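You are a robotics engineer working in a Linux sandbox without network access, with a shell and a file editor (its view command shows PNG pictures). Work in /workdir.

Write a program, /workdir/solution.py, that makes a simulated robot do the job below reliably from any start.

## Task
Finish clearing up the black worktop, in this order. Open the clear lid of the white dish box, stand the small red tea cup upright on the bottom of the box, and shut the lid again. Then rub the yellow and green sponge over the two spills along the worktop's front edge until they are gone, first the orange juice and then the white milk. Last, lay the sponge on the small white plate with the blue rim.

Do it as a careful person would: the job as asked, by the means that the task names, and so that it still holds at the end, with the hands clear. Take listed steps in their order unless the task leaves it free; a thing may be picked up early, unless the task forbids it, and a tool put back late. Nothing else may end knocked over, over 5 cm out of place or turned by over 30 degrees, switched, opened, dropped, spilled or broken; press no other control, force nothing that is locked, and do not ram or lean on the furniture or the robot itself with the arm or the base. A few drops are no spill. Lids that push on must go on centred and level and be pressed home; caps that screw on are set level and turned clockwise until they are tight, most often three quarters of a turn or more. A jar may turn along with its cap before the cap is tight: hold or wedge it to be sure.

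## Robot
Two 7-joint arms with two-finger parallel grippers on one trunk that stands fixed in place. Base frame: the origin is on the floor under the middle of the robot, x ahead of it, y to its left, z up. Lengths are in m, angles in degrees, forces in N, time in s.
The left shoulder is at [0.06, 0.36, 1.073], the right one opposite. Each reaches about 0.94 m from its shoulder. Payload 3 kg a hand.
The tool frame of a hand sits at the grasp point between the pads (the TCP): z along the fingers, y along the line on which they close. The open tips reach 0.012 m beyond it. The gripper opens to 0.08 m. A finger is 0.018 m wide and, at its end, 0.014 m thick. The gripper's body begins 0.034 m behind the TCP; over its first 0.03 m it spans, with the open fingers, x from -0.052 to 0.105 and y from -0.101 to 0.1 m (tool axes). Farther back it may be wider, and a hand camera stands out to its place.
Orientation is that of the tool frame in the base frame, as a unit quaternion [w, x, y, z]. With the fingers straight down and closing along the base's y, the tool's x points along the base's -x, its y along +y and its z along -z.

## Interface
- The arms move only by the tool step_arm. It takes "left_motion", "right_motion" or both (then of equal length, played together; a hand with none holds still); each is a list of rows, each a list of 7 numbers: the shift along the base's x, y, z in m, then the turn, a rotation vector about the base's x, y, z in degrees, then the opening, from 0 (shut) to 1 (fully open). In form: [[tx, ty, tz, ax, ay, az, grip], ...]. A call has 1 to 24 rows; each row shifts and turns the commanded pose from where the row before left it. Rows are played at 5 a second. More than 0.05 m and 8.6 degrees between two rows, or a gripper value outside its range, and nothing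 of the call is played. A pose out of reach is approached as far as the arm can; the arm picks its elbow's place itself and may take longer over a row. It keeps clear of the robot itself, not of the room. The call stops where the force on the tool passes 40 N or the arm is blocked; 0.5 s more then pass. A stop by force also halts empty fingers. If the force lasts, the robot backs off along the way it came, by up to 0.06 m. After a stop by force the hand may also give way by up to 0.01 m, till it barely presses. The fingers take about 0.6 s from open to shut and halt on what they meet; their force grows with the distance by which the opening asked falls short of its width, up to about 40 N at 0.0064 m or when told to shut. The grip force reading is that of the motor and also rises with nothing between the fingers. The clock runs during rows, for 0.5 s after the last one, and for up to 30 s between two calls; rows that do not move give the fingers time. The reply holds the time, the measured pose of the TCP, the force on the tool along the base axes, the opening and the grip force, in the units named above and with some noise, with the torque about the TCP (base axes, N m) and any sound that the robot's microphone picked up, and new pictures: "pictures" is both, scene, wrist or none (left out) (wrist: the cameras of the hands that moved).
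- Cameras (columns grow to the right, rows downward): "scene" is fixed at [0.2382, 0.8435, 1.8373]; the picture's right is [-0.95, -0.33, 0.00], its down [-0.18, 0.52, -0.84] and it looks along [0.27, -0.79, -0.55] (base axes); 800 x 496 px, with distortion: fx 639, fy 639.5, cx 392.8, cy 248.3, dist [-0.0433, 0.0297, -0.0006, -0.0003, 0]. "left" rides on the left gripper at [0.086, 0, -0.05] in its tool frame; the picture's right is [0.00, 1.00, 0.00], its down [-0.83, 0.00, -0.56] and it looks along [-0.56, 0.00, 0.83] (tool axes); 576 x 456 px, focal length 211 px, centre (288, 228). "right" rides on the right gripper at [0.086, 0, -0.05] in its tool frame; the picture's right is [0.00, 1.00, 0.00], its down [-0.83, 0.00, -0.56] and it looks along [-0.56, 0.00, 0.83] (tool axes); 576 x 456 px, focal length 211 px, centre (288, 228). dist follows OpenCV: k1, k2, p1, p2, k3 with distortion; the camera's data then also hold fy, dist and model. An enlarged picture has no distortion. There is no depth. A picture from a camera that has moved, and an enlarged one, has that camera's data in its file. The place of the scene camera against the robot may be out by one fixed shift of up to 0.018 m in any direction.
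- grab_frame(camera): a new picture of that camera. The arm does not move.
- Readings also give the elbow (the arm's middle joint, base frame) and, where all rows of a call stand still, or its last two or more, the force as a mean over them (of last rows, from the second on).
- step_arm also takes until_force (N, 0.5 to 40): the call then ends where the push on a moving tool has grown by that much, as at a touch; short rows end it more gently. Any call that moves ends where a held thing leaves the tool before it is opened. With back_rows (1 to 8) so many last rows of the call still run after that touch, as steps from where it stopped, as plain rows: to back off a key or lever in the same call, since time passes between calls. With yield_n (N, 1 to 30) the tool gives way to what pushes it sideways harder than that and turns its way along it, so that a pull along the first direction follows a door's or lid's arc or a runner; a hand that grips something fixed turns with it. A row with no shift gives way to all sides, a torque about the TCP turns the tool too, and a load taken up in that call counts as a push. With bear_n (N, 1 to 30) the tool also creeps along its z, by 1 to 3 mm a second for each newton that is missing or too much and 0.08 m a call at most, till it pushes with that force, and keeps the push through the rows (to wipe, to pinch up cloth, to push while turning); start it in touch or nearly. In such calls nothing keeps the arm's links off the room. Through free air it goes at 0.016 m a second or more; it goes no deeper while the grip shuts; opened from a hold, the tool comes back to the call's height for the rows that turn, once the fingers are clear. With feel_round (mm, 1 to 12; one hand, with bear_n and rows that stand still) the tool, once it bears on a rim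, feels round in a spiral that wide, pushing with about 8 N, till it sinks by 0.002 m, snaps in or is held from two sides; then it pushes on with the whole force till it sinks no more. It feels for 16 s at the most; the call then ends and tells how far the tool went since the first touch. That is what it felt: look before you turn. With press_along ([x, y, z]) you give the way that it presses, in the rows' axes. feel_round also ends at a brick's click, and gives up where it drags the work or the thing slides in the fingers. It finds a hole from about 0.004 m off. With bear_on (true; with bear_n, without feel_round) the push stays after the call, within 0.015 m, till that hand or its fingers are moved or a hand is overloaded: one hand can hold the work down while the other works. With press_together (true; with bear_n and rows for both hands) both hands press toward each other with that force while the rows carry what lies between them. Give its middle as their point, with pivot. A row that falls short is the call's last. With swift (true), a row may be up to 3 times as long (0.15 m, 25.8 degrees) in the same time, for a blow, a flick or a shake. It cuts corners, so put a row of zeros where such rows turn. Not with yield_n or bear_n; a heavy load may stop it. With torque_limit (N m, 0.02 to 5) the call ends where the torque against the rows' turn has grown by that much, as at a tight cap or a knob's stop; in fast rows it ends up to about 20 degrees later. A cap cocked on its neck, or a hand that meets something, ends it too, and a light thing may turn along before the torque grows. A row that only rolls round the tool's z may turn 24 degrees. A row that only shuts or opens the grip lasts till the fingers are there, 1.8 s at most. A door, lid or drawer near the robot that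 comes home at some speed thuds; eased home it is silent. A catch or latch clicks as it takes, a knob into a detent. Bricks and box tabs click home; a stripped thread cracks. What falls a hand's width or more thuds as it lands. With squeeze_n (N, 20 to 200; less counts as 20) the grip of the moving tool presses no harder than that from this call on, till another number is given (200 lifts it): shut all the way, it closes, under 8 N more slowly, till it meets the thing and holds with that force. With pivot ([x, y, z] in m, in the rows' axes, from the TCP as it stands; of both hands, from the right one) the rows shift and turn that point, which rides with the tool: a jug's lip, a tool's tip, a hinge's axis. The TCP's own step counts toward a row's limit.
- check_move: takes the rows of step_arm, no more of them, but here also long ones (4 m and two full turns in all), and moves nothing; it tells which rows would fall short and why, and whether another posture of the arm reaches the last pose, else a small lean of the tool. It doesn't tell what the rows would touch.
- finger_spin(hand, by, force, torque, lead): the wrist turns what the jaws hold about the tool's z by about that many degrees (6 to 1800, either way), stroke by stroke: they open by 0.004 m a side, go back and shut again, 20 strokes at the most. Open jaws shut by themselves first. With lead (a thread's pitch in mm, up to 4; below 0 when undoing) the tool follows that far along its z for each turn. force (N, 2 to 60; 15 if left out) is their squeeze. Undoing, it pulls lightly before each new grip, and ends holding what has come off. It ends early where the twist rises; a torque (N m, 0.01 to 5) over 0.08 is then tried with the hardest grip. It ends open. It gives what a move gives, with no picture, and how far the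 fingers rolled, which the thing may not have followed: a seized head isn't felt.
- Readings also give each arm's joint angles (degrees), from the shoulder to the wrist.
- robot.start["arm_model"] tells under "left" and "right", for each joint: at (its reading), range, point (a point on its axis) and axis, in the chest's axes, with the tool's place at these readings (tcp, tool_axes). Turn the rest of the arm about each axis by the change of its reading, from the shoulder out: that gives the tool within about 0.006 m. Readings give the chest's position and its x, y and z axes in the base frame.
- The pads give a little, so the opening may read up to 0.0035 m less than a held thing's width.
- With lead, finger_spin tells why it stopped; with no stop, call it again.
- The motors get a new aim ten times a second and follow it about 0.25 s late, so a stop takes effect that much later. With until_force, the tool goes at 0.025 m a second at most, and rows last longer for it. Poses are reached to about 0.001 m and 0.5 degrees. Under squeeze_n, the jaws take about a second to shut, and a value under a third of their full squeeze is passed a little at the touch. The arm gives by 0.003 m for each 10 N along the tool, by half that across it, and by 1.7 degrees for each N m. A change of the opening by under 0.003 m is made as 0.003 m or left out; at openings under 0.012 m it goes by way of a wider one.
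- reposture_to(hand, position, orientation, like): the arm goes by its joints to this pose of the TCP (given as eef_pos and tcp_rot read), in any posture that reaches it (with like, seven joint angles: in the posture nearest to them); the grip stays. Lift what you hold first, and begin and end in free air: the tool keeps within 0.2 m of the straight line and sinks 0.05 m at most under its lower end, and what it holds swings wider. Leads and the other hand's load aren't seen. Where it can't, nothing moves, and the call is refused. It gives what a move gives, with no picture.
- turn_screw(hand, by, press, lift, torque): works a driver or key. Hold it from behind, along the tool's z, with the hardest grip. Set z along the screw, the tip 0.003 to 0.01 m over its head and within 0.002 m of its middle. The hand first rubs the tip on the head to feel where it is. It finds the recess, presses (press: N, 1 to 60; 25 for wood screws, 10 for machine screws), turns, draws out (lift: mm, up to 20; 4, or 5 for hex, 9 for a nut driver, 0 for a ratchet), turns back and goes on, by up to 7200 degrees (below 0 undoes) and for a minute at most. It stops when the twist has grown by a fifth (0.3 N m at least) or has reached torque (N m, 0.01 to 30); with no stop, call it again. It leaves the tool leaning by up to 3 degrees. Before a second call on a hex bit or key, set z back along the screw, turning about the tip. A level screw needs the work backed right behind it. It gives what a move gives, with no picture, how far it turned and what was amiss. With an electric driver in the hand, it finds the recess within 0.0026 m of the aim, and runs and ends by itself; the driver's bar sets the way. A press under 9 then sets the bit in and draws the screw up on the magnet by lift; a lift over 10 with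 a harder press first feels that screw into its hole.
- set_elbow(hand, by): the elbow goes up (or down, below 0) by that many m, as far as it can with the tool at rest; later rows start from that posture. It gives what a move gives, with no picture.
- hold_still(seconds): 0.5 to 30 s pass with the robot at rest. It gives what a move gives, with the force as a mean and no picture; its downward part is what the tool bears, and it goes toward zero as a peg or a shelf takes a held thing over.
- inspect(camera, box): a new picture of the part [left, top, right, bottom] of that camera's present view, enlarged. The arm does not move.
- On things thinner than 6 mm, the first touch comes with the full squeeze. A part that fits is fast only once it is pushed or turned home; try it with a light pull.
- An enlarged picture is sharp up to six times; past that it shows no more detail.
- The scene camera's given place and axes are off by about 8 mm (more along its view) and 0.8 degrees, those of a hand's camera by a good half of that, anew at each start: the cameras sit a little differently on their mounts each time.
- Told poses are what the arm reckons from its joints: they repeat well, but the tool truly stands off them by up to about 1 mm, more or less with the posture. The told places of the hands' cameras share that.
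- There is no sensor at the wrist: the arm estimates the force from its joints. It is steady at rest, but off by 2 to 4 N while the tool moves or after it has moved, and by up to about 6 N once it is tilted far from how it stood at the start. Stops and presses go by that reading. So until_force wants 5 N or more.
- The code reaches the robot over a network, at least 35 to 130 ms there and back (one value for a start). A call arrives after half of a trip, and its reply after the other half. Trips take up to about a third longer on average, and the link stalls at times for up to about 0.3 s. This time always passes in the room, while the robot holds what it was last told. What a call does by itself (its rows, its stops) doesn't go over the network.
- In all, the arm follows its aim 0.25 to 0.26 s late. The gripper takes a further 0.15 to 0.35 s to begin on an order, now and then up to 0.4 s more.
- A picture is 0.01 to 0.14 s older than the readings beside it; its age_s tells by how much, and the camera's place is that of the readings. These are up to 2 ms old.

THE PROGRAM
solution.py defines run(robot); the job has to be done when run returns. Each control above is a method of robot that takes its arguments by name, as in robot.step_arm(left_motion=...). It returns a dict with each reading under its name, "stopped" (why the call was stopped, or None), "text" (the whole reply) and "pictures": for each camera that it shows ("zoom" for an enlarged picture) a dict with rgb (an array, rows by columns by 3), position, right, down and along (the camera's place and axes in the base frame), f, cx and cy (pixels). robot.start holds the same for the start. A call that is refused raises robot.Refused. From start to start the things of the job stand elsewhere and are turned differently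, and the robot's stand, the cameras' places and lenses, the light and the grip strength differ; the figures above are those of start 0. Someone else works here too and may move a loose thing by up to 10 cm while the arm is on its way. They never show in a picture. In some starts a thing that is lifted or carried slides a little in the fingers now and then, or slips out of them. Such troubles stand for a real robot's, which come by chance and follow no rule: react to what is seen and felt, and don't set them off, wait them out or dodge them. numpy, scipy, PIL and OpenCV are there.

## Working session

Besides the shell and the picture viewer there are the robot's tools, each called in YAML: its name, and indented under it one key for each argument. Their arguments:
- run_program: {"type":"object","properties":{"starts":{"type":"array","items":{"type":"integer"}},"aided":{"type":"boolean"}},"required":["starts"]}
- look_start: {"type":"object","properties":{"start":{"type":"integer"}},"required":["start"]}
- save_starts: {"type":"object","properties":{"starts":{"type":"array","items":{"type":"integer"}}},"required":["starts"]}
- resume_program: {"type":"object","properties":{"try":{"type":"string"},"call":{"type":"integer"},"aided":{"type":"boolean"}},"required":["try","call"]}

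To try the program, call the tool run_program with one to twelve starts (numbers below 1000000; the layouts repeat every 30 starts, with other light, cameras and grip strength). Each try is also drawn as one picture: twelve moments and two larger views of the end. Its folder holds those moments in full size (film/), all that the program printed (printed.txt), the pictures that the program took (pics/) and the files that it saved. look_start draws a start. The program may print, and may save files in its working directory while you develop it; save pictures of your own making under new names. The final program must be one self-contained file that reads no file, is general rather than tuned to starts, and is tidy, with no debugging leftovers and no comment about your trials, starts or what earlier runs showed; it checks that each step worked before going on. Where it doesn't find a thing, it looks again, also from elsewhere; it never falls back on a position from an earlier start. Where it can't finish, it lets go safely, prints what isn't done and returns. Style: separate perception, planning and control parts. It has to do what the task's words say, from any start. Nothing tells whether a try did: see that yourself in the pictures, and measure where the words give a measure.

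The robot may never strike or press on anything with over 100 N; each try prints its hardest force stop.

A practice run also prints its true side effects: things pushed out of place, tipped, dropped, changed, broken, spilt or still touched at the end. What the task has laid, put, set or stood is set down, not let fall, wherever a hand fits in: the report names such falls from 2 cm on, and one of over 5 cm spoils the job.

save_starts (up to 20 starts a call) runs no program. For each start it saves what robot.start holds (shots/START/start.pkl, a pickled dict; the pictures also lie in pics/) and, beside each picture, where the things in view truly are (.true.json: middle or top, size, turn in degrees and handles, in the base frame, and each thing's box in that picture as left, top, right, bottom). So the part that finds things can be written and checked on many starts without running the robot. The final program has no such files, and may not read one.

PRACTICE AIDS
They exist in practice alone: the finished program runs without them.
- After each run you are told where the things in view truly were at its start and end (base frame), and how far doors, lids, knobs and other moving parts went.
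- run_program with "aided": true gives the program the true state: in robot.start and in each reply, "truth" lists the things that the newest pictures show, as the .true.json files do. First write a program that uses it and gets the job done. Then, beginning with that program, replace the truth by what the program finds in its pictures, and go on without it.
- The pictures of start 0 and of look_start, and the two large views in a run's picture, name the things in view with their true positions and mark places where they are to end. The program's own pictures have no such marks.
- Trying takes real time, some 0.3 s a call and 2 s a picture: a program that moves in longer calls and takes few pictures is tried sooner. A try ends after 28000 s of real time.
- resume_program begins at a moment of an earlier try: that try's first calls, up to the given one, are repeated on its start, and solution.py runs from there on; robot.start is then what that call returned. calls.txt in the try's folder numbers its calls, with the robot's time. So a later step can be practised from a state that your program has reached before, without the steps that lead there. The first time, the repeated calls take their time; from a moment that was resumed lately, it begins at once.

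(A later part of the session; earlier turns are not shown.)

```bash
cd /workdir; cat src/25_motions.py src/30_control.py
```

```text
# ======================================================================================
# Planning: the tool paths of the single steps
# ======================================================================================

RESTS = np.array([[-45.0, -50.0, 0.0, 135.0, 0.0, 90.0, -45.0], [10.0, -65.0, 0.0, 140.0, 0.0, 100.0, 10.0]])
LID_OPEN, LID_AJAR = 76.0, 8.0     # angles to which the lid is swung
LID_WIDE, LID_SHUT = 68.0, 2.0     # and from which on it counts as open, and as shut
A_DROP, FEW_DROPS = 15e-6, 150e-6  # wet areas
DRYING_TIME = 15.0                 # for the thin film that the sponge leaves
CUP_GRIP = 0.031                   # height of the TCP over the foot of the cup
SPONGE_GRIP = 0.021                # and over the underside of the sponge
SPONGE_SQUEEZED, DRAG_OPENING, PINCH_OPENING = 0.036, 0.024, 0.026
CARRY_Z, SKIM_Z = RIM_Z + 0.06, TOP + 0.10
SPONGE_WIPES = np.array([0.038, 0.023])  # half sizes of the patch that the sponge is sure to wipe

# The two shut fingertips, as points in the tool frame; their front edges are rounded.
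FINGERTIPS = np.array([(sx * x, sy * 0.013, z) for sx in (-1, 1) for sy in (-1, 1) for x, z in
                       [(0.006, 0.0105), (0.008, 0.0095)] + [(0.0087, z) for z in np.arange(0.008, -0.03, -0.001)]])
TAB_EDGE = TAB_MIDDLE[0] - TAB_HALF[0]
SPONGE_OUTLINE = np.array([(x, y, 0.0) for x in np.linspace(-0.037, 0.037, 7) for y in (-0.022, 0.0, 0.022)
                           if y or abs(x) > 0.03])


def raised(pose, by):
    return pose[0] + by * Z, pose[1]


def withdrawn(pose, by):
    """The pose drawn back along the fingers."""
    return pose[0] - by * pose[1][:, 2], pose[1]


def camera_pose(eye, yaw, tilt):
    """Tool pose that puts the hand's camera at `eye`, looking `tilt` degrees up from straight down toward `yaw`."""
    axes = hand_axes(yaw, tilt - CAMERA_LEAN)
    return eye - axes @ CAMERA_PLACE, axes


def look_options(target, yaw, distance, space, beyond=8.0, avoid=()):
    """Poses from which the camera sees a place, a little above the middle of its picture."""
    options = []
    for scale, tilt, swing in itertools.product((0.8, 1.0, 1.25, 1.6), (4, 16, 28, 42), np.arange(-75, 76, 25)):
        eye = target - distance * scale * hand_axes(yaw + swing, tilt)[:, 2]
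        if space.in_sight(eye, target) and all(np.linalg.norm(eye - other) > distance / 2 for other in avoid):
            cost = 2 * abs(np.log(scale)) + abs(tilt - 16) / 30 + abs(swing) / 100
            options.append(Option([camera_pose(eye, yaw + swing, tilt + beyond)], cost))
    return options


def survey_options(box, facing, avoid=()):
    """Poses from which the camera sees the box, the whole swing of its lid and the worktop before it."""
    options, tabs = [], box.to_base([on_lid(TAB_MIDDLE, angle) for angle in (60, 70, 80)])
    for back, z, swing in itertools.product((0.39, 0.35, 0.44), (1.36, 1.32, 1.40), (0, -15, 15, -30, 30)):
        ahead = turn(Z, facing + swing)[:, 0]
        eye = at_height(box.origin - back * ahead, z)
        if all(np.linalg.norm(eye - other) > 0.08 for other in avoid):
            highest = np.degrees(np.arctan2((tabs - eye) @ ahead, z - tabs[:, 2])).max()
            options.append(Option([camera_pose(eye, facing + swing, highest - 31)],
                                  8 * abs(back - 0.39) + 8 * abs(z - 1.36) + abs(swing) / 30))
    return options


def tab_pose(box, angle, axes, side, depth, gap=0.0):
    """Tool pose in which the shut fingertips lie `depth` behind the tab's edge, under it (side -1) or on it (+1)."""
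    tips = FINGERTIPS @ (turn(Y, -angle) @ box.axes.T @ axes).T
    x = TAB_EDGE + depth - tips[:, 0].max()
    engaged = tips[tips[:, 0] >= tips[:, 0].max() - max(depth - 0.001, 0.01)]
    z = TAB_MIDDLE[2] + side * (TAB_HALF[2] + gap) - side * (side * engaged[:, 2]).min()
    return box.to_base(on_lid([x, 0.0, z], angle)), axes


def lid_stages(start, end):
    """(lid angle, depth behind the tab's edge, gap to the tab) from coming up to the tab until leaving it."""
    start = start if end else max(start, 3.0)
    shallow, deep = 0.011, 0.017
    stages = [(start, deep, 0.012)]
    if start < LID_AJAR < end:  # the tips come in level until they are at the rim, and go deeper later, without load
        stages = [(start, -0.004, 0.017), (start, shallow, 0.017), (start, shallow, 0),
                  (LID_AJAR, shallow, 0), (LID_AJAR, shallow, 0.013), (LID_AJAR, deep, 0.011)]
        start = LID_AJAR
    stages += [(angle, deep, 0) for angle in np.linspace(start, end, int(np.ceil(abs(end - start) / 6)) + 1)]
    return stages + [(end, deep, 0.012)]


def lid_poses(box, start, end, style):
    """Tool poses that swing the lid: clear of the tab, through the stages, and clear of it again."""
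    shut, wide = np.array(style)
    poses = []
    for angle, depth, gap in lid_stages(start, end):
        bank, yaw, pitch = shut + (wide - shut) * angle / 80
        axes = box.axes @ turn(X, bank) @ hand_axes(yaw, pitch)
        poses.append(tab_pose(box, angle, axes, 1 if end <= start else -1, depth, gap))
    return [withdrawn(poses[0], 0.06)] + poses + [withdrawn(poses[-1], 0.06)]


def lid_options(box, start, end):
    """Ways to swing the lid; a style is the hand's (bank, yaw, pitch) with the lid shut and with it wide open."""
    styles = itertools.product(itertools.product((-45, -25, 0, 25, 45), (-14, 0, 14), (42, 52, 66)),
                               itertools.product([0], (-25, 0, 25), (56, 68)))
    return [Option(lid_poses(box, start, end, (shut, wide)),
                   abs(shut[0]) / 30 + abs(shut[1]) / 40 + abs(wide[1]) / 60 + max(0, 55 - shut[2]) / 25, (shut, wide))
            for shut, wide in styles]


def lid_overhang(world):
    """How far the open lid would reach into the wall behind the box; below 0 it is clear of it."""
    crown = corners_of(*np.outer(BOX_MOUTH - LID_TAPER, (-1, 1)), [RIM_Z + LID_HEIGHT])
    return world.room.to_local(world.box.to_base(on_lid(crown, LID_OPEN)))[:, 0].max() - WALL_X


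def pinch_poses(box, lid, shift, style):
    """Tool poses that take the lid's tab between the fingertips, draw the box along by it and leave it again."""
    def holding(angle):
        return box.to_base(on_lid([TAB_EDGE + 0.002, 0, TAB_MIDDLE[2] + 0.002], angle)), box.axes @ hand_axes(*style)

    there = shifted([holding(2.0)], shift)[0]
    return [withdrawn(holding(lid), 0.07), holding(lid), holding(2.0), there, withdrawn(there, 0.05)]


def pinch_options(box, lid, shift):
    return [Option(pinch_poses(box, lid, shift, style), abs(style[0]) / 20 + abs(style[1] - 76) / 12, style)
            for style in itertools.product((-24, -12, 0, 12, 24), (64, 70, 76, 82), (-90, 90))]


def held_spheres(points, radius, pitch):
    """Spheres in the tool frame for a held thing, from its points about the TCP as it stood when it was taken."""
    return np.c_[np.asarray(points) @ hand_axes(0, pitch), np.full(len(points), radius)]


def cup_load(pitch):
    ring = [(0.018 * np.cos(a), 0.018 * np.sin(a), 0.003) for a in np.arange(8) * np.pi / 4]
    return np.concatenate([held_spheres(ring, 0.012, pitch), held_spheres([-0.015 * Z], CUP_FOOT, pitch)])


def sponge_load(pitch):
    return held_spheres(SPONGE_OUTLINE - (SPONGE_GRIP - 0.008) * Z, 0.008, pitch)


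def sponge_shape(pitch):
    """Corners, in the tool frame, of a block that encloses the held sponge."""
    return corners_of((-0.05, 0.05), (-0.035, 0.035), np.array([-0.003, 0.034]) - SPONGE_GRIP) @ hand_axes(0, pitch)


def shifted(poses, shift):
    return [(place + shift, axes) for place, axes in poses]


def pick_poses(grip):
    """Over a thing, just over it, round it, and lifted again."""
    over, near = withdrawn(raised(grip, 0.04), 0.04), withdrawn(raised(grip, 0.008), 0.026)
    return [over, near, grip, near, over]


def cup_pick_options(world):
    """Ways to take the upright cup. Fingers that lean far grip it higher, to keep the camera off the worktop."""
    grip = at_height(world.cup.origin, world.floor(world.cup.origin) + CUP_GRIP)
    return [Option(pick_poses((grip + max(pitch - 22, 0) / 4000 * Z, hand_axes(world.room.yaw + yaw, pitch))),
                   pitch / 30 + (abs(yaw) > 60), pitch)
            for yaw, pitch in itertools.product(np.arange(-105, 106, 15), (8, 15, 22, 30, 38))]


def fallen_cup_options(world, stance):
    """Ways to take a fallen cup. The note is the pitch of the fingers at which it is to be put down again.

    That stands a lying cup up, and lays one that is upside down on its side. Where the hand cannot turn it
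    so far, it is put down as it lay, in a handier place.
    """
    cup, lying = world.cup, stance == "lying"
    foot, mouth = (ring.mean(0) for ring in np.split(cup.to_base(cup_points(stance)), 2))
    axis, options = unit(mouth - foot), []
    for yaw, pitch, bank in itertools.product(np.arange(0, 360, 180 if lying else 30), np.arange(-40, 41, 10),
                                              (0, -12, 12, -24, 24) if lying else [0]):
        axes = turn(axis, bank) @ hand_axes(cup.yaw + yaw, pitch)
        grip = foot + CUP_GRIP * axis + world.floor(cup.origin) * Z - 0.005 * axes[:, 2]
        for tilt in [0] + ([-CUP_TILT if yaw else CUP_TILT] if lying else [-90, 90]):
            if abs(pitch + tilt) < 85:
                cost = abs(bank) / 24 + max(abs(pitch + tilt) - 50, 0) / 10 + 10 * (not tilt)
                options.append(Option(pick_poses((grip, axes)), cost, pitch + tilt))
    return options


def cup_place_options(box, bowl, pitch):
    """Poses over a free spot of the box's bottom, down on it, and up again."""
    options = []
    for x, y in itertools.product(np.arange(-0.04, 0.07, 0.02), np.arange(-0.12, 0.13, 0.02)):
        spot = box.to_base([x, y, BOX_FLOOR + CUP_GRIP])
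        if not bowl or bowl.distance(Frame(*spot[:2])) > BOWL_RADIUS + CUP_RADIUS + 0.03:
            for yaw in np.arange(-90, 91, 15):
                down = spot, hand_axes(box.yaw + yaw, pitch)
                options.append(Option([(at_height(spot, CARRY_Z), down[1]), down], 2 * np.hypot(x, y), (x, y, yaw)))
    return options


def wiping_pitch(chain, spills):
    """How far the fingers should lean when wiping: the nearer a spill, the less, or the arm has to fold too far."""
    nearest = min(np.linalg.norm((spill.mean(0) - chain.shoulder)[:2]) for spill in spills)
    return float(np.clip(80 * (nearest - 0.32), 2, 14))


def sponge_pick_options(sponge, pitch, floor=TOP, changes=(-3, 0, 4)):
    grip = at_height(sponge.origin, floor + SPONGE_GRIP)
    return [Option(pick_poses((grip, hand_axes(sponge.yaw + flip, pitch + change))), abs(change) / 10, pitch + change)
            for flip, change in itertools.product((0, 180), changes)]


def sponge_room(space, sponges):
    """How far each of some places of the sponge is from the things round it."""
    outlines = np.array([sponge.to_base(SPONGE_OUTLINE + (TOP + 0.012) * Z) for sponge in sponges])
    return space.distance(outlines, touching=True).min(1) - 0.008


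def slide_goals(sponge, room, space, wet):
    """Places to which the sponge can be slid in a straight line and where it can then be turned freely."""
    least = min(sponge_room(space, [sponge])[0] - 0.002, 0.004)
    goals = []
    for shift in itertools.product(np.arange(-0.26, 0.11, 0.02), np.arange(-0.12, 0.121, 0.008)):
        way = [sponge.moved(room.axes[:2, :2] @ shift * t) for t in (0.25, 0.5, 0.75, 1.0)]
        if room.to_local(way[-1].origin)[0] < 0.07 or sponge_room(space, way).min() < least:
            continue
        if len(wet) and min(np.linalg.norm(wet[:, :2] - at.origin[:2], axis=1).min() for at in way) < 0.06:
            continue
        turned = [way[-1].moved((0, 0), by) for by in np.arange(-90, 91, 15)]
        free = sponge_room(space, turned) > 0.004
        goals += [turned[i] for i in range(len(turned)) if free[min(i, 6):max(i, 6) + 1].all()]
    return goals


def handy_goals(chain, sponge, goals, pitch, space, now):
    """Of the places to which the sponge may be slid, the few at which an arm takes it best, each with its cost."""
    by_heading = {}
    for goal in goals:
        for flip, option in enumerate(sponge_pick_options(goal, pitch, changes=[0])):
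            cost = 3 * goal.distance(sponge) + abs(goal.yaw - sponge.yaw) / 120
            by_heading.setdefault((goal.yaw, flip), []).append(replace(option, cost=cost, note=goal))
    promising = []
    for options in by_heading.values():
        tcp, tool = (np.array([o.poses[2][k] for o in options]) for k in (0, 1))
        stretch = np.linalg.norm(tcp - 0.21 * tool[..., 2] - chain.shoulder, axis=1)
        cost = [o.cost for o in options] + tightness(space.hand_room(tcp, tool)) + 15 * (stretch - 0.66).clip(0)
        promising += [options[i] for i in np.argsort(cost)[:6]]
    best = {}
    for option in best_options(chain, promising, [space] * 5, now, least=0.004, count=300):
        best.setdefault(option.note.yaw, (option.note, option.cost))
    handy = list(best.values())[:4]
    for goal, cost in handy[:1]:  # and steps on the way there, in case one slide cannot do it all
        if goal.distance(sponge) > 0.05:
            handy += [(sponge.moved((goal.origin - sponge.origin) * part), cost + 4 - 2 * part) for part in (0.5, 1.0)]
    return handy


def slide_options(sponge, goal, facing):
    """Poses that press two fingertips on the sponge, slide it to a goal, turn it there and let it go."""
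    def pressing(at, yaw, pitch, roll):
        axes = hand_axes(yaw, pitch, roll)
        tips = FINGERTIPS @ axes.T
        lowest = tips[tips[:, 2] < tips[:, 2].min() + 0.003].mean(0)
        return at_height(at.origin, TOP + 2 * SPONGE_HALF[2] - 0.004) - lowest, axes

    options, by = [], goal.yaw - sponge.yaw
    for yaw, pitch, roll in itertools.product(facing + np.arange(-90, 91, 15), (10, 20, 30, 40, 50), (0, 180)):
        first, last = pressing(sponge, yaw, pitch, roll), pressing(goal, yaw + by, pitch, roll)
        options.append(Option([withdrawn(raised(first, 0.04), 0.04), raised(first, 0.02), first,
                               pressing(goal, yaw, pitch, roll), last, raised(last, 0.06)], pitch / 40, goal))
    return options


def wipe_options(spill, room, space, pitch):
    """Strokes along the worktop's edge that cover a spill. Each begins on the plate's side and leads away from it."""
    local = room.to_local(spill)[:, :2]
    low, high = local.min(0), local.max(0)
    ys = np.arange(min(low[1] - 0.012, high[1] - 0.06), max(high[1] + 0.012, low[1] + 0.03), 0.002)
    options = []
    for yaw, inset in itertools.product(np.arange(-60, 61, 15), (0.024, 0.031, 0.038)):
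        axes = hand_axes(room.yaw + yaw, pitch)
        first, last = max(low[0] + inset, 0.03), max(high[0] - inset, 0.03)
        strokes, swept = [], []
        for x in np.linspace(first, last, 3) if last > first + 0.006 else [(first + last) / 2] * 3:
            for x in x - np.arange(0, 0.03, 0.004):
                places = room.to_base(np.c_[np.full(len(ys), x), ys, np.full(len(ys), TOP + SPONGE_GRIP)])
                runs, count = ndimage.label(space.hand_room(places, np.tile(axes, (len(ys), 1, 1))) > 0.001)
                if count:
                    swept.append(places[runs == 1 + np.bincount(runs)[1:].argmax()])
                    strokes.append(swept[-1][[-1, 0]])
                    break
        if len(strokes) < 3:
            continue
        offsets = (spill[:, None] - np.concatenate(swept)[::2]) @ turn(Z, room.yaw + yaw)[:, :2]
        missed = 1 - (np.abs(offsets) < SPONGE_WIPES).all(2).any(1).mean()
        points = []
        for begin, end in strokes:
            corner = begin + unit(end - begin + 1e-9) * min(0.012, np.linalg.norm(end - begin))
            points += [corner, begin, end, begin, corner]
        poses = [(point, axes) for point in points[1:]]
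        above = [(place + 0.06 * Z - max(room.to_local(place)[0] - 0.07, 0) * room.axes[:, 0], axes)
                 for place in (points[1], points[-1])]
        options.append(Option(above[:1] + poses + above[1:],
                              25 * missed + abs(yaw) / 40 + 40 * (inset - 0.024), (yaw, missed)))
    return options


def sponge_place_options(plate, facing, pitch):
    options = []
    for yaw in np.arange(-75, 76, 15):
        down = at_height(plate.origin, PLATE_FLOOR + SPONGE_GRIP), hand_axes(facing + yaw, pitch)
        options.append(Option([withdrawn(raised(down, 0.05), 0.03), raised(down, 0.03), down], abs(yaw) / 60, yaw))
    return options


def set_aside_options(world, height, pitch):
    """Poses over a spot of the worktop's front strip, a dry one if there is any, and down on it.

    Fingers that ought to lean far may lean less: the thing rights itself.
    """
    options = []
    for x, y, yaw, less in itertools.product((0.075, 0.045), np.arange(-0.05, 0.41, 0.05), np.arange(-180, 180, 30),
                                             (0, 10, 20) if abs(pitch) > 35 else [0]):
        axes = hand_axes(world.room.yaw + yaw, pitch - np.sign(pitch) * less)
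        down = world.room.to_base([x, y, TOP + height]), axes
        wet = any(np.linalg.norm((spill - down[0])[:, :2], axis=1).min() < 0.04 for spill in world.spills.values())
        options.append(Option([raised(down, 0.05), down], 3 * wet + abs(y - 0.27) - 20 * (x - 0.075) + less / 10))
    return options


def carry_routes(start, goal, room):
    """Lists of three poses that lead from a pose toward a goal: straight, or along the worktop's front strip."""
    height = max(min(start[0][2], goal[0][2]), SKIM_Z)
    lifted = at_height(start[0], max(start[0][2], SKIM_Z)), start[1]
    routes = [[start] * 3]
    for lane in (0.06, 0.03):
        enter, leave = (room.to_base([lane, room.to_local(pose[0])[1], height]) for pose in (start, goal))
        routes.append([lifted, (enter, start[1]), (leave, goal[1])])
        routes.append([lifted, (enter, goal[1]), (leave, goal[1])])
        routes.append([lifted, (enter, start[1]), (at_height(enter, max(goal[0][2], height)), start[1])])
    return routes


def retreat_options(pose, room):
    """Short straight ways out of a tight place."""
    ways = [Z, -pose[1][:, 2], -room.axes[:, 0], Z - room.axes[:, 0], Z - pose[1][:, 2]]
    return [[(pose[0] + unit(way) * length, pose[1]) for length in (0.015, 0.03, 0.05, 0.07)] for way in ways]

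# ======================================================================================
# Control
# ======================================================================================

MAX_ROWS = 24


class Arm:
    """One arm: its readings, its camera, and the moves that it makes."""

    def __init__(self, robot, name, readings):
        self.robot, self.name, self.readings = robot, name, readings
        self.chain = Chain(robot.start["arm_model"][name], np.array(robot.start["chest position"]))
        self.camera = Camera(robot.start["pictures"][name], self.width)
        self.grip = self.width / MAX_OPENING
        self.aim = self.pose
        self.holds, self.grip_pitch = None, 0.0
        self.rest = self.joints
        self.rng = np.random.default_rng(0)

    def _read(self, key):
        return np.array(self.readings[f"{self.name}_{key}"], float)

    @property
    def pose(self):
        return self._read("eef_pos"), Rotation.from_quat(np.roll(self._read("tcp_rot"), -1)).as_matrix()

    @property
    def joints(self):
        return self._read("joint angles")

    @property
    def force(self):
        return self._read("force")

    @property
    def width(self):
        return min(float(self._read("gripper_width")), MAX_OPENING)

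    @property
    def squeeze(self):
        return float(self._read("gripper_force"))

    @property
    def load(self):
        return {"cup": cup_load, "sponge": sponge_load}[self.holds](self.grip_pitch) if self.holds else NO_LOAD

    def spheres(self, posture):
        centres, radii = self.chain.body(posture)
        return centres[0], radii

    def view(self):
        picture = self.robot.grab_frame(camera=self.name)["pictures"][self.name]
        return self.camera.view(picture, self.width, sponge_shape(self.grip_pitch) if self.holds == "sponge" else ())

    def grips(self):
        """Whether there is something between the fingers."""
        return self.width > self.grip * MAX_OPENING + 0.0005 and self.squeeze > 3 and self.width > 0.02

    def wait(self, seconds):
        self._note(self.robot.hold_still(seconds=seconds))

    def _note(self, reply):
        self.readings.update(reply)
        if reply["stopped"]:
            self.aim = self.pose
        return reply["stopped"]

    def _play(self, rows, **options):
        for first in range(0, len(rows), MAX_ROWS):
            motion = {f"{self.name}_motion": rows[first:first + MAX_ROWS]}
            try:
                stopped = self._note(self.robot.step_arm(**motion, **options))
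            except self.robot.Refused as refusal:
                self.aim, stopped = self.pose, str(refusal)
            if stopped:
                return stopped
        return None

    def move(self, poses, step=0.035, **options):
        """Go through tool poses on straight lines. Gives the reason why it stopped early, or None."""
        rows = []
        for place, axes in poses:
            shift, twist = place - self.aim[0], turn_between(self.aim[1], axes)
            count = int(np.ceil(max(np.linalg.norm(shift) / step, np.linalg.norm(twist) / min(8.0, 400 * step))))
            if count:
                rows += [[*map(float, shift / count), *map(float, twist / count), self.grip]] * count
            self.aim = place, axes
        return self._play(rows, **options)

    def go(self, poses, step=0.035):
        """A move that has to arrive."""
        stopped = self.move(poses, step)
        if stopped or np.linalg.norm(self.pose[0] - poses[-1][0]) > 0.008:
            self.aim = self.pose
            raise Failure(f"the {self.name} hand did not arrive: {stopped or 'it fell short'}")

    def feel_way(self, pose):
        """A slow move that ends if the hand meets anything."""
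        stopped = self.move([pose], 0.005, until_force=10)
        if stopped:
            raise Failure(f"the {self.name} hand met something: {stopped}")

    def touch_down(self, pose, spare=0.025):
        """Lower the hand to a pose, or a little past it, until it bears on something. Gives the height gained on it."""
        self.go([raised(pose, spare)], 0.02)
        self.move([raised(pose, -0.015)], 0.004, until_force=5)
        return self.pose[0][2] - pose[0][2]

    def set_fingers(self, width, **options):
        if width == MAX_OPENING and self.grip == 1:
            return
        self.grip = float(np.clip(width / MAX_OPENING, 0, 1))
        rows = [[0.0] * 6 + [self.grip]] * 2
        if self._play(rows, **options):  # a soft thing that gives way ends the call before the fingers have settled
            self._play(rows * 3)

    def take_posture(self, goal, space):
        """Go by the joints to a posture, round whatever is in the way."""
        for _ in range(3):
            route = joint_route(self.chain, space, self.joints, goal, self.rng)
            if route is None:
                continue
            try:
                for via in route:
                    start = self.joints
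                    count = int(np.ceil(np.abs(via - start).max() / 50 + 1e-6))
                    for t in np.arange(1, count + 1) / count:
                        self._reposture(start + (via - start) * t)
                return
            except self.robot.Refused:
                continue
        raise Failure(f"the {self.name} arm found no free way")

    def _reposture(self, posture):
        place, axes = self.chain.pose(posture)
        stopped = self._note(self.robot.reposture_to(
            hand=self.name, position=place.tolist(), like=posture.tolist(),
            orientation=np.roll(Rotation.from_matrix(axes).as_quat(), 1).tolist()))
        self.aim = place, axes
        if stopped:
            self.aim = self.pose
            raise Failure(f"the {self.name} arm was stopped: {stopped}")
```

```bash
cd /workdir; cat src/40_job.py
```

```text
class Mover:
    """Brings the hands to where a step begins, and out of trouble. One arm works while the other one rests."""

    def __init__(self, arms, world):
        self.arms, self.world = arms, world
        for arm in arms:
            room = Space(world, self.other(arm).spheres(RESTS[0])).clearance(arm.chain, RESTS)
            arm.rest = RESTS[room.clip(max=0.06).argmax()]

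    def other(self, arm):
        return self.arms[self.arms[0] is arm]

    def space(self, arm, opening=None, touch=(), **changes):
        other = self.other(arm)
        return Space(replace(self.world, **changes), other.spheres(other.rest),
                     arm.width if opening is None else opening, touch, arm.load)

    def park(self, arm):
        if np.abs(arm.joints - arm.rest).max() > 5:
            other = self.other(arm)
            arm.take_posture(arm.rest, Space(self.world, other.spheres(other.joints), arm.width, load=arm.load))

    def begin(self, arm, options, spaces, what, least=0.0):
        """Choose among the ways to do a step, and bring the hand to the first pose of the chosen one."""
        self.park(self.other(arm))
        free = self.space(arm)
        best = best_options(arm.chain, options, spaces, arm.joints, least=least)
        if arm.holds:  # a load stays low and level if the arm can carry it there without a change of posture
            routed = [replace(o, poses=route + o.poses, cost=o.cost + 0.1 * i)
                      for o in sorted(options, key=lambda o: o.cost)[:60]
                      for i, route in enumerate(carry_routes(arm.aim, o.poses[0], self.world.room))]
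            level = best_options(arm.chain, routed, [free] * 3 + spaces, arm.joints, reposture=False, least=least)
            if level and (not best or level[0].cost < best[0].cost + 3):
                arm.go(level[0].poses[:4])
                arm.aim = arm.pose
                return replace(level[0], poses=level[0].poses[3:])
        if not best:
            raise NoWay(f"the {arm.name} arm has no way to {what}")
        return self.enter(arm, best[0])

    def enter(self, arm, option):
        self.park(self.other(arm))
        arm.take_posture(option.posture, self.space(arm))
        arm.go(option.poses[:1])
        arm.aim = arm.pose
        return option

    def look(self, arm, target, distance, avoid=()):
        """A view of a place, taken from none of the camera places in `avoid`."""
        space = self.space(arm)
        options = look_options(target, self.world.room.yaw, distance, space, 26.0 if arm.holds else 8.0, avoid)
        self.begin(arm, options, [space], "look", 0.005)
        return arm.view()

    def retreat(self, arm):
        """Draw a hand out of a tight place by the straight way that has most room."""
        space = self.space(arm)

        def room(poses):
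            return space.hand_room(*map(np.array, zip(*poses)))

        arm.aim = arm.pose
        if room([arm.pose])[0] < 0.015:
            way = max(retreat_options(arm.pose, self.world.room), key=lambda poses: room(poses).clip(max=0.03).sum())
            arm.move(way[-1:], 0.005, until_force=20)


# ======================================================================================
# The job
# ======================================================================================

def first_sight(robot, arms):
    """The kitchen as the hands' cameras show it from where they start, or from a little elsewhere."""
    views = [arm.camera.view(robot.start["pictures"][arm.name], arm.width) for arm in arms]
    for shift in (-0.08 * X, -0.05 * Z, None):
        room = find_room(views)
        box = room and find_box(views, room)
        if box:
            world = World(room, box, find_lid(views, box) or 0.0, plate=find_plate(views, room))
            for name, find in (("cup", find_cup), ("sponge", find_sponge)):
                seen = [sighting for view in views if (sighting := find(view, world))]
                setattr(world, name, min(seen, key=lambda s: s.error).place if seen else None)
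            return world
        if shift is not None:
            for arm in arms:
                arm.move(shifted([arm.aim], shift))
            views = [arm.view() for arm in arms]
    raise Failure("the worktop and the dish box were not found")


class Job:
    def __init__(self, robot):
        readings = dict(robot.start)
        self.arms = [Arm(robot, name, readings) for name in HANDS]
        self.world = first_sight(robot, self.arms)
        self.mover = Mover(self.arms, self.world)
        front = self.world.box.origin - RIM_HALF[0] * self.world.room.axes[:, 0]
        self.arm = self.main_arm = min(self.arms, key=lambda arm: np.linalg.norm(arm.chain.shoulder - front))
        self.failures = 0     # of the step at hand
        self.box_home = None  # where the box belongs while it is drawn forward
        self.cup_stance = None

    # ---- trying again

    def persist(self, step, tries=6):
        """Do a step; where it goes wrong, get the hands clear and begin it anew, if need be with the other arm."""
        self.change_arm(self.main_arm)
        for self.failures in range(tries):
            try:
                return step()
            except Failure as failure:
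                self.recover()
                if self.failures == tries - 1:
                    raise
                print(f"Trying again, as {failure}.")
                if isinstance(failure, NoWay):
                    self.change_arm(self.mover.other(self.arm))

    def change_arm(self, arm):
        if not self.arm.holds:
            self.arm = arm

    def recover(self):
        for arm in self.arms:
            if arm.holds:
                arm.wait(1.5)
                if not arm.grips():
                    setattr(self.world, arm.holds, Frame(*arm.pose[0][:2]))
                    arm.holds = None
            self.mover.retreat(arm)

    def check_hold(self):
        if not self.arm.grips():
            raise Failure(f"the {self.arm.holds} is not in the hand")

    # ---- looking

    def survey(self):
        """See where the box is and how far its lid is open."""
        arm, world, eyes = self.arm, self.world, []
        if not arm.holds:
            arm.set_fingers(MAX_OPENING)
        for _ in range(3):
            self.mover.begin(arm, survey_options(world.box, world.room.yaw, eyes), [self.mover.space(arm)],
                             "see the box", 0.005)
            view = arm.view()
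            eyes.append(view.place)
            world.room = refine_room([view], world.room)
            for locate in (lambda: refine_box([view], world.box), lambda: find_box([view], world.room)):
                box = locate()
                lid = box and find_lid([view], box)
                if lid is not None:
                    world.box, world.lid = box, min(lid, LID_OPEN) * (lid > LID_SHUT)
                    return view
        raise Failure("the box and its lid were not made out")

    def seek(self, what, find, near=None, distance=0.24):
        """Look for a thing where it was last seen, then from elsewhere and all over the worktop."""
        world, eyes = self.world, []
        places = [(near.origin, distance), (near.origin, 0.36)] if near else []
        places += [(world.room.to_base([x, y, 0]), 0.36) for x, y in ((0.07, 0.3), (0.3, 0.55), (0.1, 0.7), (0.1, 0.0))]
        for place, distance in places + [(world.box.origin, 0.36)]:
            try:
                view = self.mover.look(self.arm, at_height(place, TOP + 0.02), distance, eyes)
            except NoWay:
                continue
            eyes.append(view.place)
            world.room = refine_room([view], world.room, BOARD_EDGE)
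            found = find(view)
            if found is not None:
                return found
        raise Failure(f"the {what} was not found")

    def confirm(self, arm, name, tolerance):
        """Look at the cup or the sponge again from close by. Gives its shift; more than a little ends the step."""
        world, view = self.world, arm.view()
        was = getattr(world, name)
        seen = find_cup(view, world, self.cup_stance) if name == "cup" else find_sponge(view, world)
        if not seen:
            raise Failure(f"the {name} is no longer where it was")
        turned = wrap(seen.place.yaw - was.yaw, 180) if name == "sponge" else 0.0
        now = Frame(seen.place.x, seen.place.y, was.yaw + turned)
        setattr(world, name, now)
        if now.distance(was) + 0.001 * abs(turned) > tolerance:
            raise Failure(f"the {name} has moved")
        return now.origin - was.origin

    # ---- the lid

    def sight_tab(self):
        """From close before the tab, see more exactly where it is. Low down it is white before white, and less plain."""
        world, view = self.world, self.arm.view()
        if world.lid > 2 * LID_AJAR:
            box, lid, share = fit_tab([view], world.box, world.lid, 0.006, (14, 8, 4, 2))
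        elif world.lid:
            box, lid, share = fit_tab([view], world.box, world.lid, 0.001, (8, 4, 2))
        else:
            box, lid, share = refine_box([view], world.box), 0.0, 1.0
        if box and share > 0.4 and box.distance(world.box) < 0.02:
            world.box, world.lid = box, max(lid, 0.0)
        elif self.failures < 2:
            raise Failure("the lid's tab is not where it was")

    def swing_lid(self, end):
        """Lift the lid by its tab, or press it down by its tab, with the shut fingertips."""
        arm, world, mover = self.arm, self.world, self.mover
        arm.set_fingers(0.0)
        angles = [world.lid] + [angle for angle, _, _ in lid_stages(world.lid, end)] + [end]
        spaces = [mover.space(arm, touch=("lid", "rim"), lid=angle) for angle in angles]
        style = mover.begin(arm, lid_options(world.box, world.lid, end), spaces, "swing the lid", -0.003).note
        self.sight_tab()
        poses = lid_poses(world.box, world.lid, end, style)
        try:
            arm.go(poses[:2], 0.02)
            arm.go(poses[2:-3], 0.012)
            if end:
                arm.go(poses[-3:-2], 0.005)
            else:
                arm.go([raised(poses[-3], 0.009)], 0.005)
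                arm.move(poses[-3:-2], 0.0015, until_force=6)
            arm.go(poses[-2:-1], 0.02)
        finally:
            hand = world.box.to_local(arm.pose[0]) - HINGE
            world.lid = float(np.clip(np.degrees(np.arctan2(hand[2], -hand[0])), *sorted((world.lid, end))))
            arm.move([withdrawn(arm.aim, 0.06)], 0.02)
        world.lid = end

    def shift_box(self, shift):
        """Slide the box by the tab of its lid, which is left just ajar."""
        arm, world, mover = self.arm, self.world, self.mover
        arm.set_fingers(PINCH_OPENING)
        before, after = (mover.space(arm, touch=("lid", "rim"), box=box) for box in (world.box, world.box.moved(shift)))
        spaces = [before] * 3 + [after if shift @ world.box.axes[:, 0] > 0 else before, after]
        style = mover.begin(arm, pinch_options(world.box, world.lid, shift), spaces, "take the lid's tab").note
        self.sight_tab()
        poses = pinch_poses(world.box, world.lid, shift, style)
        try:
            arm.go(poses[:2], 0.01)
            arm.set_fingers(0.0, squeeze_n=40)
            if arm.width < 0.004:
                raise Failure("the fingers missed the lid's tab")
            arm.go(poses[2:4], 0.007)
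            world.box, world.lid = world.box.moved(shift), 2.0
        finally:
            arm.set_fingers(PINCH_OPENING)
            arm.move([withdrawn(arm.aim, 0.05)], 0.02)
        self.survey()

    def open_lid(self):
        world = self.world
        self.survey()
        if world.lid < LID_WIDE:
            if lid_overhang(world) > -0.005:
                self.box_home = self.box_home or world.box
                self.shift_box(-(lid_overhang(world) + 0.03) * world.room.axes[:, 0])
            if lid_overhang(world) > -0.005:
                raise Failure("the box is still too near the wall")
            self.swing_lid(LID_OPEN)
            self.survey()
        if world.lid < LID_WIDE:
            raise Failure("the lid did not stay open")

    def shut_lid(self):
        """Bring the lid down till it is ajar, put the box back if it was moved, and press the lid shut."""
        world = self.world
        world.bowl = None
        self.survey()
        if world.lid > 2 * LID_AJAR:
            self.swing_lid(LID_AJAR)
        if self.box_home and self.box_home.distance(world.box) > 0.03:
            self.shift_box(self.box_home.origin - world.box.origin - 0.012 * world.room.axes[:, 0])
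            if self.box_home.distance(world.box) > 0.03:
                raise Failure("the box is not back in its place")
        self.swing_lid(0.0)
        self.survey()
        if world.lid > LID_SHUT + 0.5 * self.failures:
            raise Failure("the lid did not shut")

    # ---- taking and putting down

    def take(self, name, option, tolerance):
        """From over the cup or the sponge, bring the open fingers round it, grip it and lift it."""
        arm, watch = self.arm, name == "cup" and self.cup_stance == "upright"
        poses = shifted(option.poses, self.confirm(arm, name, tolerance))
        try:
            arm.go(poses[1:2], 0.02)
            if watch:
                self.confirm(arm, name, 0.012)
            arm.feel_way(poses[2])
            if watch:
                self.confirm(arm, name, 0.012)
            arm.set_fingers(0.0 if name == "cup" else SPONGE_SQUEEZED, squeeze_n=20)
            if not arm.grips():
                arm.set_fingers(MAX_OPENING)
                raise Failure(f"the fingers missed the {name}")
            arm.holds, arm.grip_pitch = name, option.note
            setattr(self.world, name, None)
        finally:
            arm.move(poses[3:], 0.02)

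    def put_down(self, poses, opening=MAX_OPENING):
        """Lower what the hand holds along poses until it rests, let it go, and go back the same way."""
        arm, down = self.arm, poses[-1]
        arm.go(poses[:-1], 0.02)
        self.check_hold()
        height = arm.touch_down(down)
        if not -0.012 < height < 0.02:
            arm.go(poses[-2::-1], 0.02)
            raise Failure(f"the {arm.holds} did not come to rest")
        if arm.holds == "sponge":  # it is let spring back first
            arm.go([raised(down, height + 0.003)], 0.005)
        arm.set_fingers(opening)
        setattr(self.world, arm.holds, Frame(*down[0][:2], bearing(down[1][:, 0])))
        arm.holds = None
        arm.go(poses[-2::-1], 0.025)

    def set_aside(self):
        """Put down on the worktop whatever is in the hand."""
        arm = self.arm
        if arm.holds:
            options = set_aside_options(self.world, CUP_GRIP if arm.holds == "cup" else SPONGE_GRIP, arm.grip_pitch)
            spaces = [self.mover.space(arm, MAX_OPENING, ("worktop",))] * 2
            self.put_down(self.mover.begin(arm, options, spaces, f"put the {arm.holds} down").poses)

    def let_go(self):
        self.set_aside()
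        self.mover.park(self.arm)

    # ---- the cup

    def see_cup(self):
        """Find the cup and see how it stands. Unless it is plainly upright, that is checked from nearer by."""
        for distance in (0.24, 0.19):
            seen = self.seek("tea cup", lambda view: find_cup(view, self.world), self.world.cup, distance)
            self.world.cup, self.cup_stance = seen.place, seen.stance
            if seen.stance == "upright" and seen.error < 0.0007:
                return

    def take_cup(self):
        arm, world, mover = self.arm, self.world, self.mover
        fallen = self.cup_stance != "upright"
        options = fallen_cup_options(world, self.cup_stance) if fallen else cup_pick_options(world)
        spaces = [mover.space(arm, touch=("cup", "worktop"))] * 3 + [mover.space(arm, 0.055, ("worktop",), cup=None)] * 2
        self.take("cup", mover.begin(arm, options, spaces, "take the cup"), 0.01)

    def stow_cup(self):
        """Stand the cup in the box. If it has fallen over or is held awkwardly, it is first stood on the worktop."""
        world, mover = self.world, self.mover
        if not world.bowl:
            world.bowl = find_bowl(mover.look(self.arm, world.box.to_base([-0.02, 0, BOX_FLOOR]), 0.36), world.box)
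        for _ in range(7):
            arm = self.arm
            if not arm.holds:
                arm.set_fingers(MAX_OPENING)
                self.see_cup()
                if (self.cup_stance == "upright" and world.in_box(world.cup.origin)
                        and world.cup.distance(world.bowl) > BOWL_RADIUS / 2):
                    return
                self.take_cup()
            self.check_hold()
            options = cup_place_options(world.box, world.bowl, arm.grip_pitch) if self.cup_stance == "upright" else []
            spaces = [mover.space(arm, MAX_OPENING, ("worktop",))] * 2
            try:
                self.put_down(mover.begin(arm, options, spaces, "put the cup down").poses)
            except NoWay:
                self.set_aside()
                self.change_arm(self.main_arm)
        raise Failure("the cup does not stand in the box")

    # ---- the sponge

    def slide_sponge(self, pitch):
        """Slide the sponge under two fingertips to where the hand has room to take it."""
        world, mover = self.world, self.mover
        bare = mover.space(self.arm, MAX_OPENING, ("worktop",), sponge=None)
        wet = np.concatenate([np.zeros((0, 3)), *world.spills.values()])
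        goals = handy_goals(self.arm.chain, world.sponge, slide_goals(world.sponge, world.room, bare, wet), pitch,
                            bare, self.arm.joints)
        choices = []
        for arm in self.arms:
            facing = bearing(world.sponge.origin - arm.chain.shoulder)
            options = [replace(o, cost=o.cost + cost + (arm is not self.arm))
                       for goal, cost in goals for o in slide_options(world.sponge, goal, facing)]
            spaces = ([mover.space(arm, DRAG_OPENING, ("sponge", "worktop"))] * 3
                      + [mover.space(arm, DRAG_OPENING, ("worktop",), sponge=None)] * 3)
            choices += [(arm, o) for o in best_options(arm.chain, options, spaces, arm.joints, count=1)]
        if not choices:
            raise NoWay("no hand can bring the sponge within reach")
        arm, option = min(choices, key=lambda choice: choice[1].cost)
        arm.set_fingers(DRAG_OPENING)
        mover.enter(arm, option)
        first = shifted(option.poses[:3], self.confirm(arm, "sponge", 0.02))
        arm.go(first[1:2], 0.02)
        arm.go(first[2:], 0.006)
        arm.go(option.poses[3:5], 0.015)
        world.sponge = option.note
        arm.go(option.poses[5:], 0.02)
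        self.confirm(arm, "sponge", 0.1)
        arm.set_fingers(MAX_OPENING)

    def take_sponge(self):
        arm, world, mover = self.arm, self.world, self.mover
        arm.set_fingers(MAX_OPENING)
        world.sponge = self.seek("sponge", lambda view: find_sponge(view, world), world.sponge, 0.28).place
        pitch = wiping_pitch(arm.chain, world.spills.values())
        for slides in range(4):
            floor = world.floor(world.sponge.origin)
            options = sponge_pick_options(world.sponge, pitch, floor)
            spaces = [mover.space(arm, MAX_OPENING, ("sponge", "worktop", "plate")[:2 + (floor == PLATE_FLOOR)])] * 5
            if slides == 3 or best_options(arm.chain, options, spaces, arm.joints,
                                           least=0.0 if slides > 1 else 0.004 * (1 + self.failures)):
                break
            self.slide_sponge(pitch)
        self.take("sponge", mover.begin(arm, options, spaces, "take the sponge"), 0.014)

    def hold_sponge(self):
        if not self.arm.holds:
            self.take_sponge()
        self.check_hold()

    def see_spills(self):
        world = self.world
        view = self.survey()
        world.plate = find_plate([view], world.room) or world.plate
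        for name in SPILLS:
            spill = find_spill(view, world, name)
            if spill is None:
                spill = self.seek(name, lambda other: find_spill(other, world, name))
            world.spills[name] = spill

    def spill_left(self, name):
        """Points of a spill that are still wet, as seen from two places."""
        arm, world, views = self.arm, self.world, []
        for _ in range(2):
            views.append(self.mover.look(arm, world.spills[name].mean(0), 0.22, [view.place for view in views]))
            plate = find_plate(views[-1:], world.room)
            if plate and (not world.plate or plate.distance(world.plate) > 0.008):
                world.plate = plate
        return find_rest(views, world, name)

    def rub(self, name, wet):
        arm, world = self.arm, self.world
        space = self.mover.space(arm, touch=("worktop",))
        options = wipe_options(wet, world.room, space, arm.grip_pitch)
        poses = self.mover.begin(arm, options, [space] * 16, f"wipe up the {name}").poses
        height = arm.touch_down(poses[1])
        self.check_hold()
        arm.go([raised(pose, height) for pose in poses[2:-1]], 0.02)
        arm.go(poses[-1:], 0.02)
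        arm.wait(DRYING_TIME)

    def wipe(self, name):
        """Rub until a spill is gone. A drop or two that the sponge cannot get at is given up in the end."""
        self.hold_sponge()
        for rubs in range(5):
            wet = self.spill_left(name)
            if len(wet) * STRIP_STEP ** 2 < (A_DROP if self.failures < 2 else FEW_DROPS):
                return
            if rubs < 4:
                self.rub(name, wet)
        raise Failure(f"some of the {name} is left")

    def sponge_on_plate(self):
        world = self.world
        world.plate = self.seek("plate", lambda view: find_plate([view], world.room), world.plate, 0.28)
        seen = find_sponge(self.arm.view(), world)
        world.sponge = seen.place if seen else world.sponge
        return bool(seen) and seen.place.distance(world.plate) < 0.03

    def lay_sponge(self):
        arm, world, mover = self.arm, self.world, self.mover
        if not arm.holds and self.sponge_on_plate():
            return
        self.hold_sponge()
        world.plate = self.seek("plate", lambda view: find_plate([view], world.room), world.plate, 0.22)
        spaces = [mover.space(arm, 0.075, ("plate", "worktop"))] * 3
        options = sponge_place_options(world.plate, world.room.yaw, arm.grip_pitch)
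        poses = mover.begin(arm, options, spaces, "lay the sponge down").poses
        plate = find_plate([arm.view()], world.room) or world.plate
        if plate.distance(world.plate) > 0.01:
            world.plate = plate
            raise Failure("the plate has moved")
        self.put_down(poses, 0.075)
        if not self.sponge_on_plate():
            raise Failure("the sponge does not lie on the plate")

    def steps(self):
        return [("open the lid", self.open_lid), ("stand the cup in the box", self.stow_cup),
                ("shut the lid", self.shut_lid), ("find the spills", self.see_spills),
                *[(f"wipe up the {name}", lambda name=name: self.wipe(name)) for name in SPILLS],
                ("lay the sponge on the plate", self.lay_sponge)]


def run(robot):
    try:
        job = Job(robot)
    except Failure as failure:
        print(f"Nothing is done, as {failure}.")
        return
    steps = job.steps()
    for done, (_, step) in enumerate(steps):
        try:
            job.persist(step)
        except Failure as failure:
            print(f"Not done, as {failure}: {'; '.join(what for what, _ in steps[done:])}.")
            with contextlib.suppress(Failure):
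                job.persist(job.let_go)
            return
    print("The worktop is cleared.")
```

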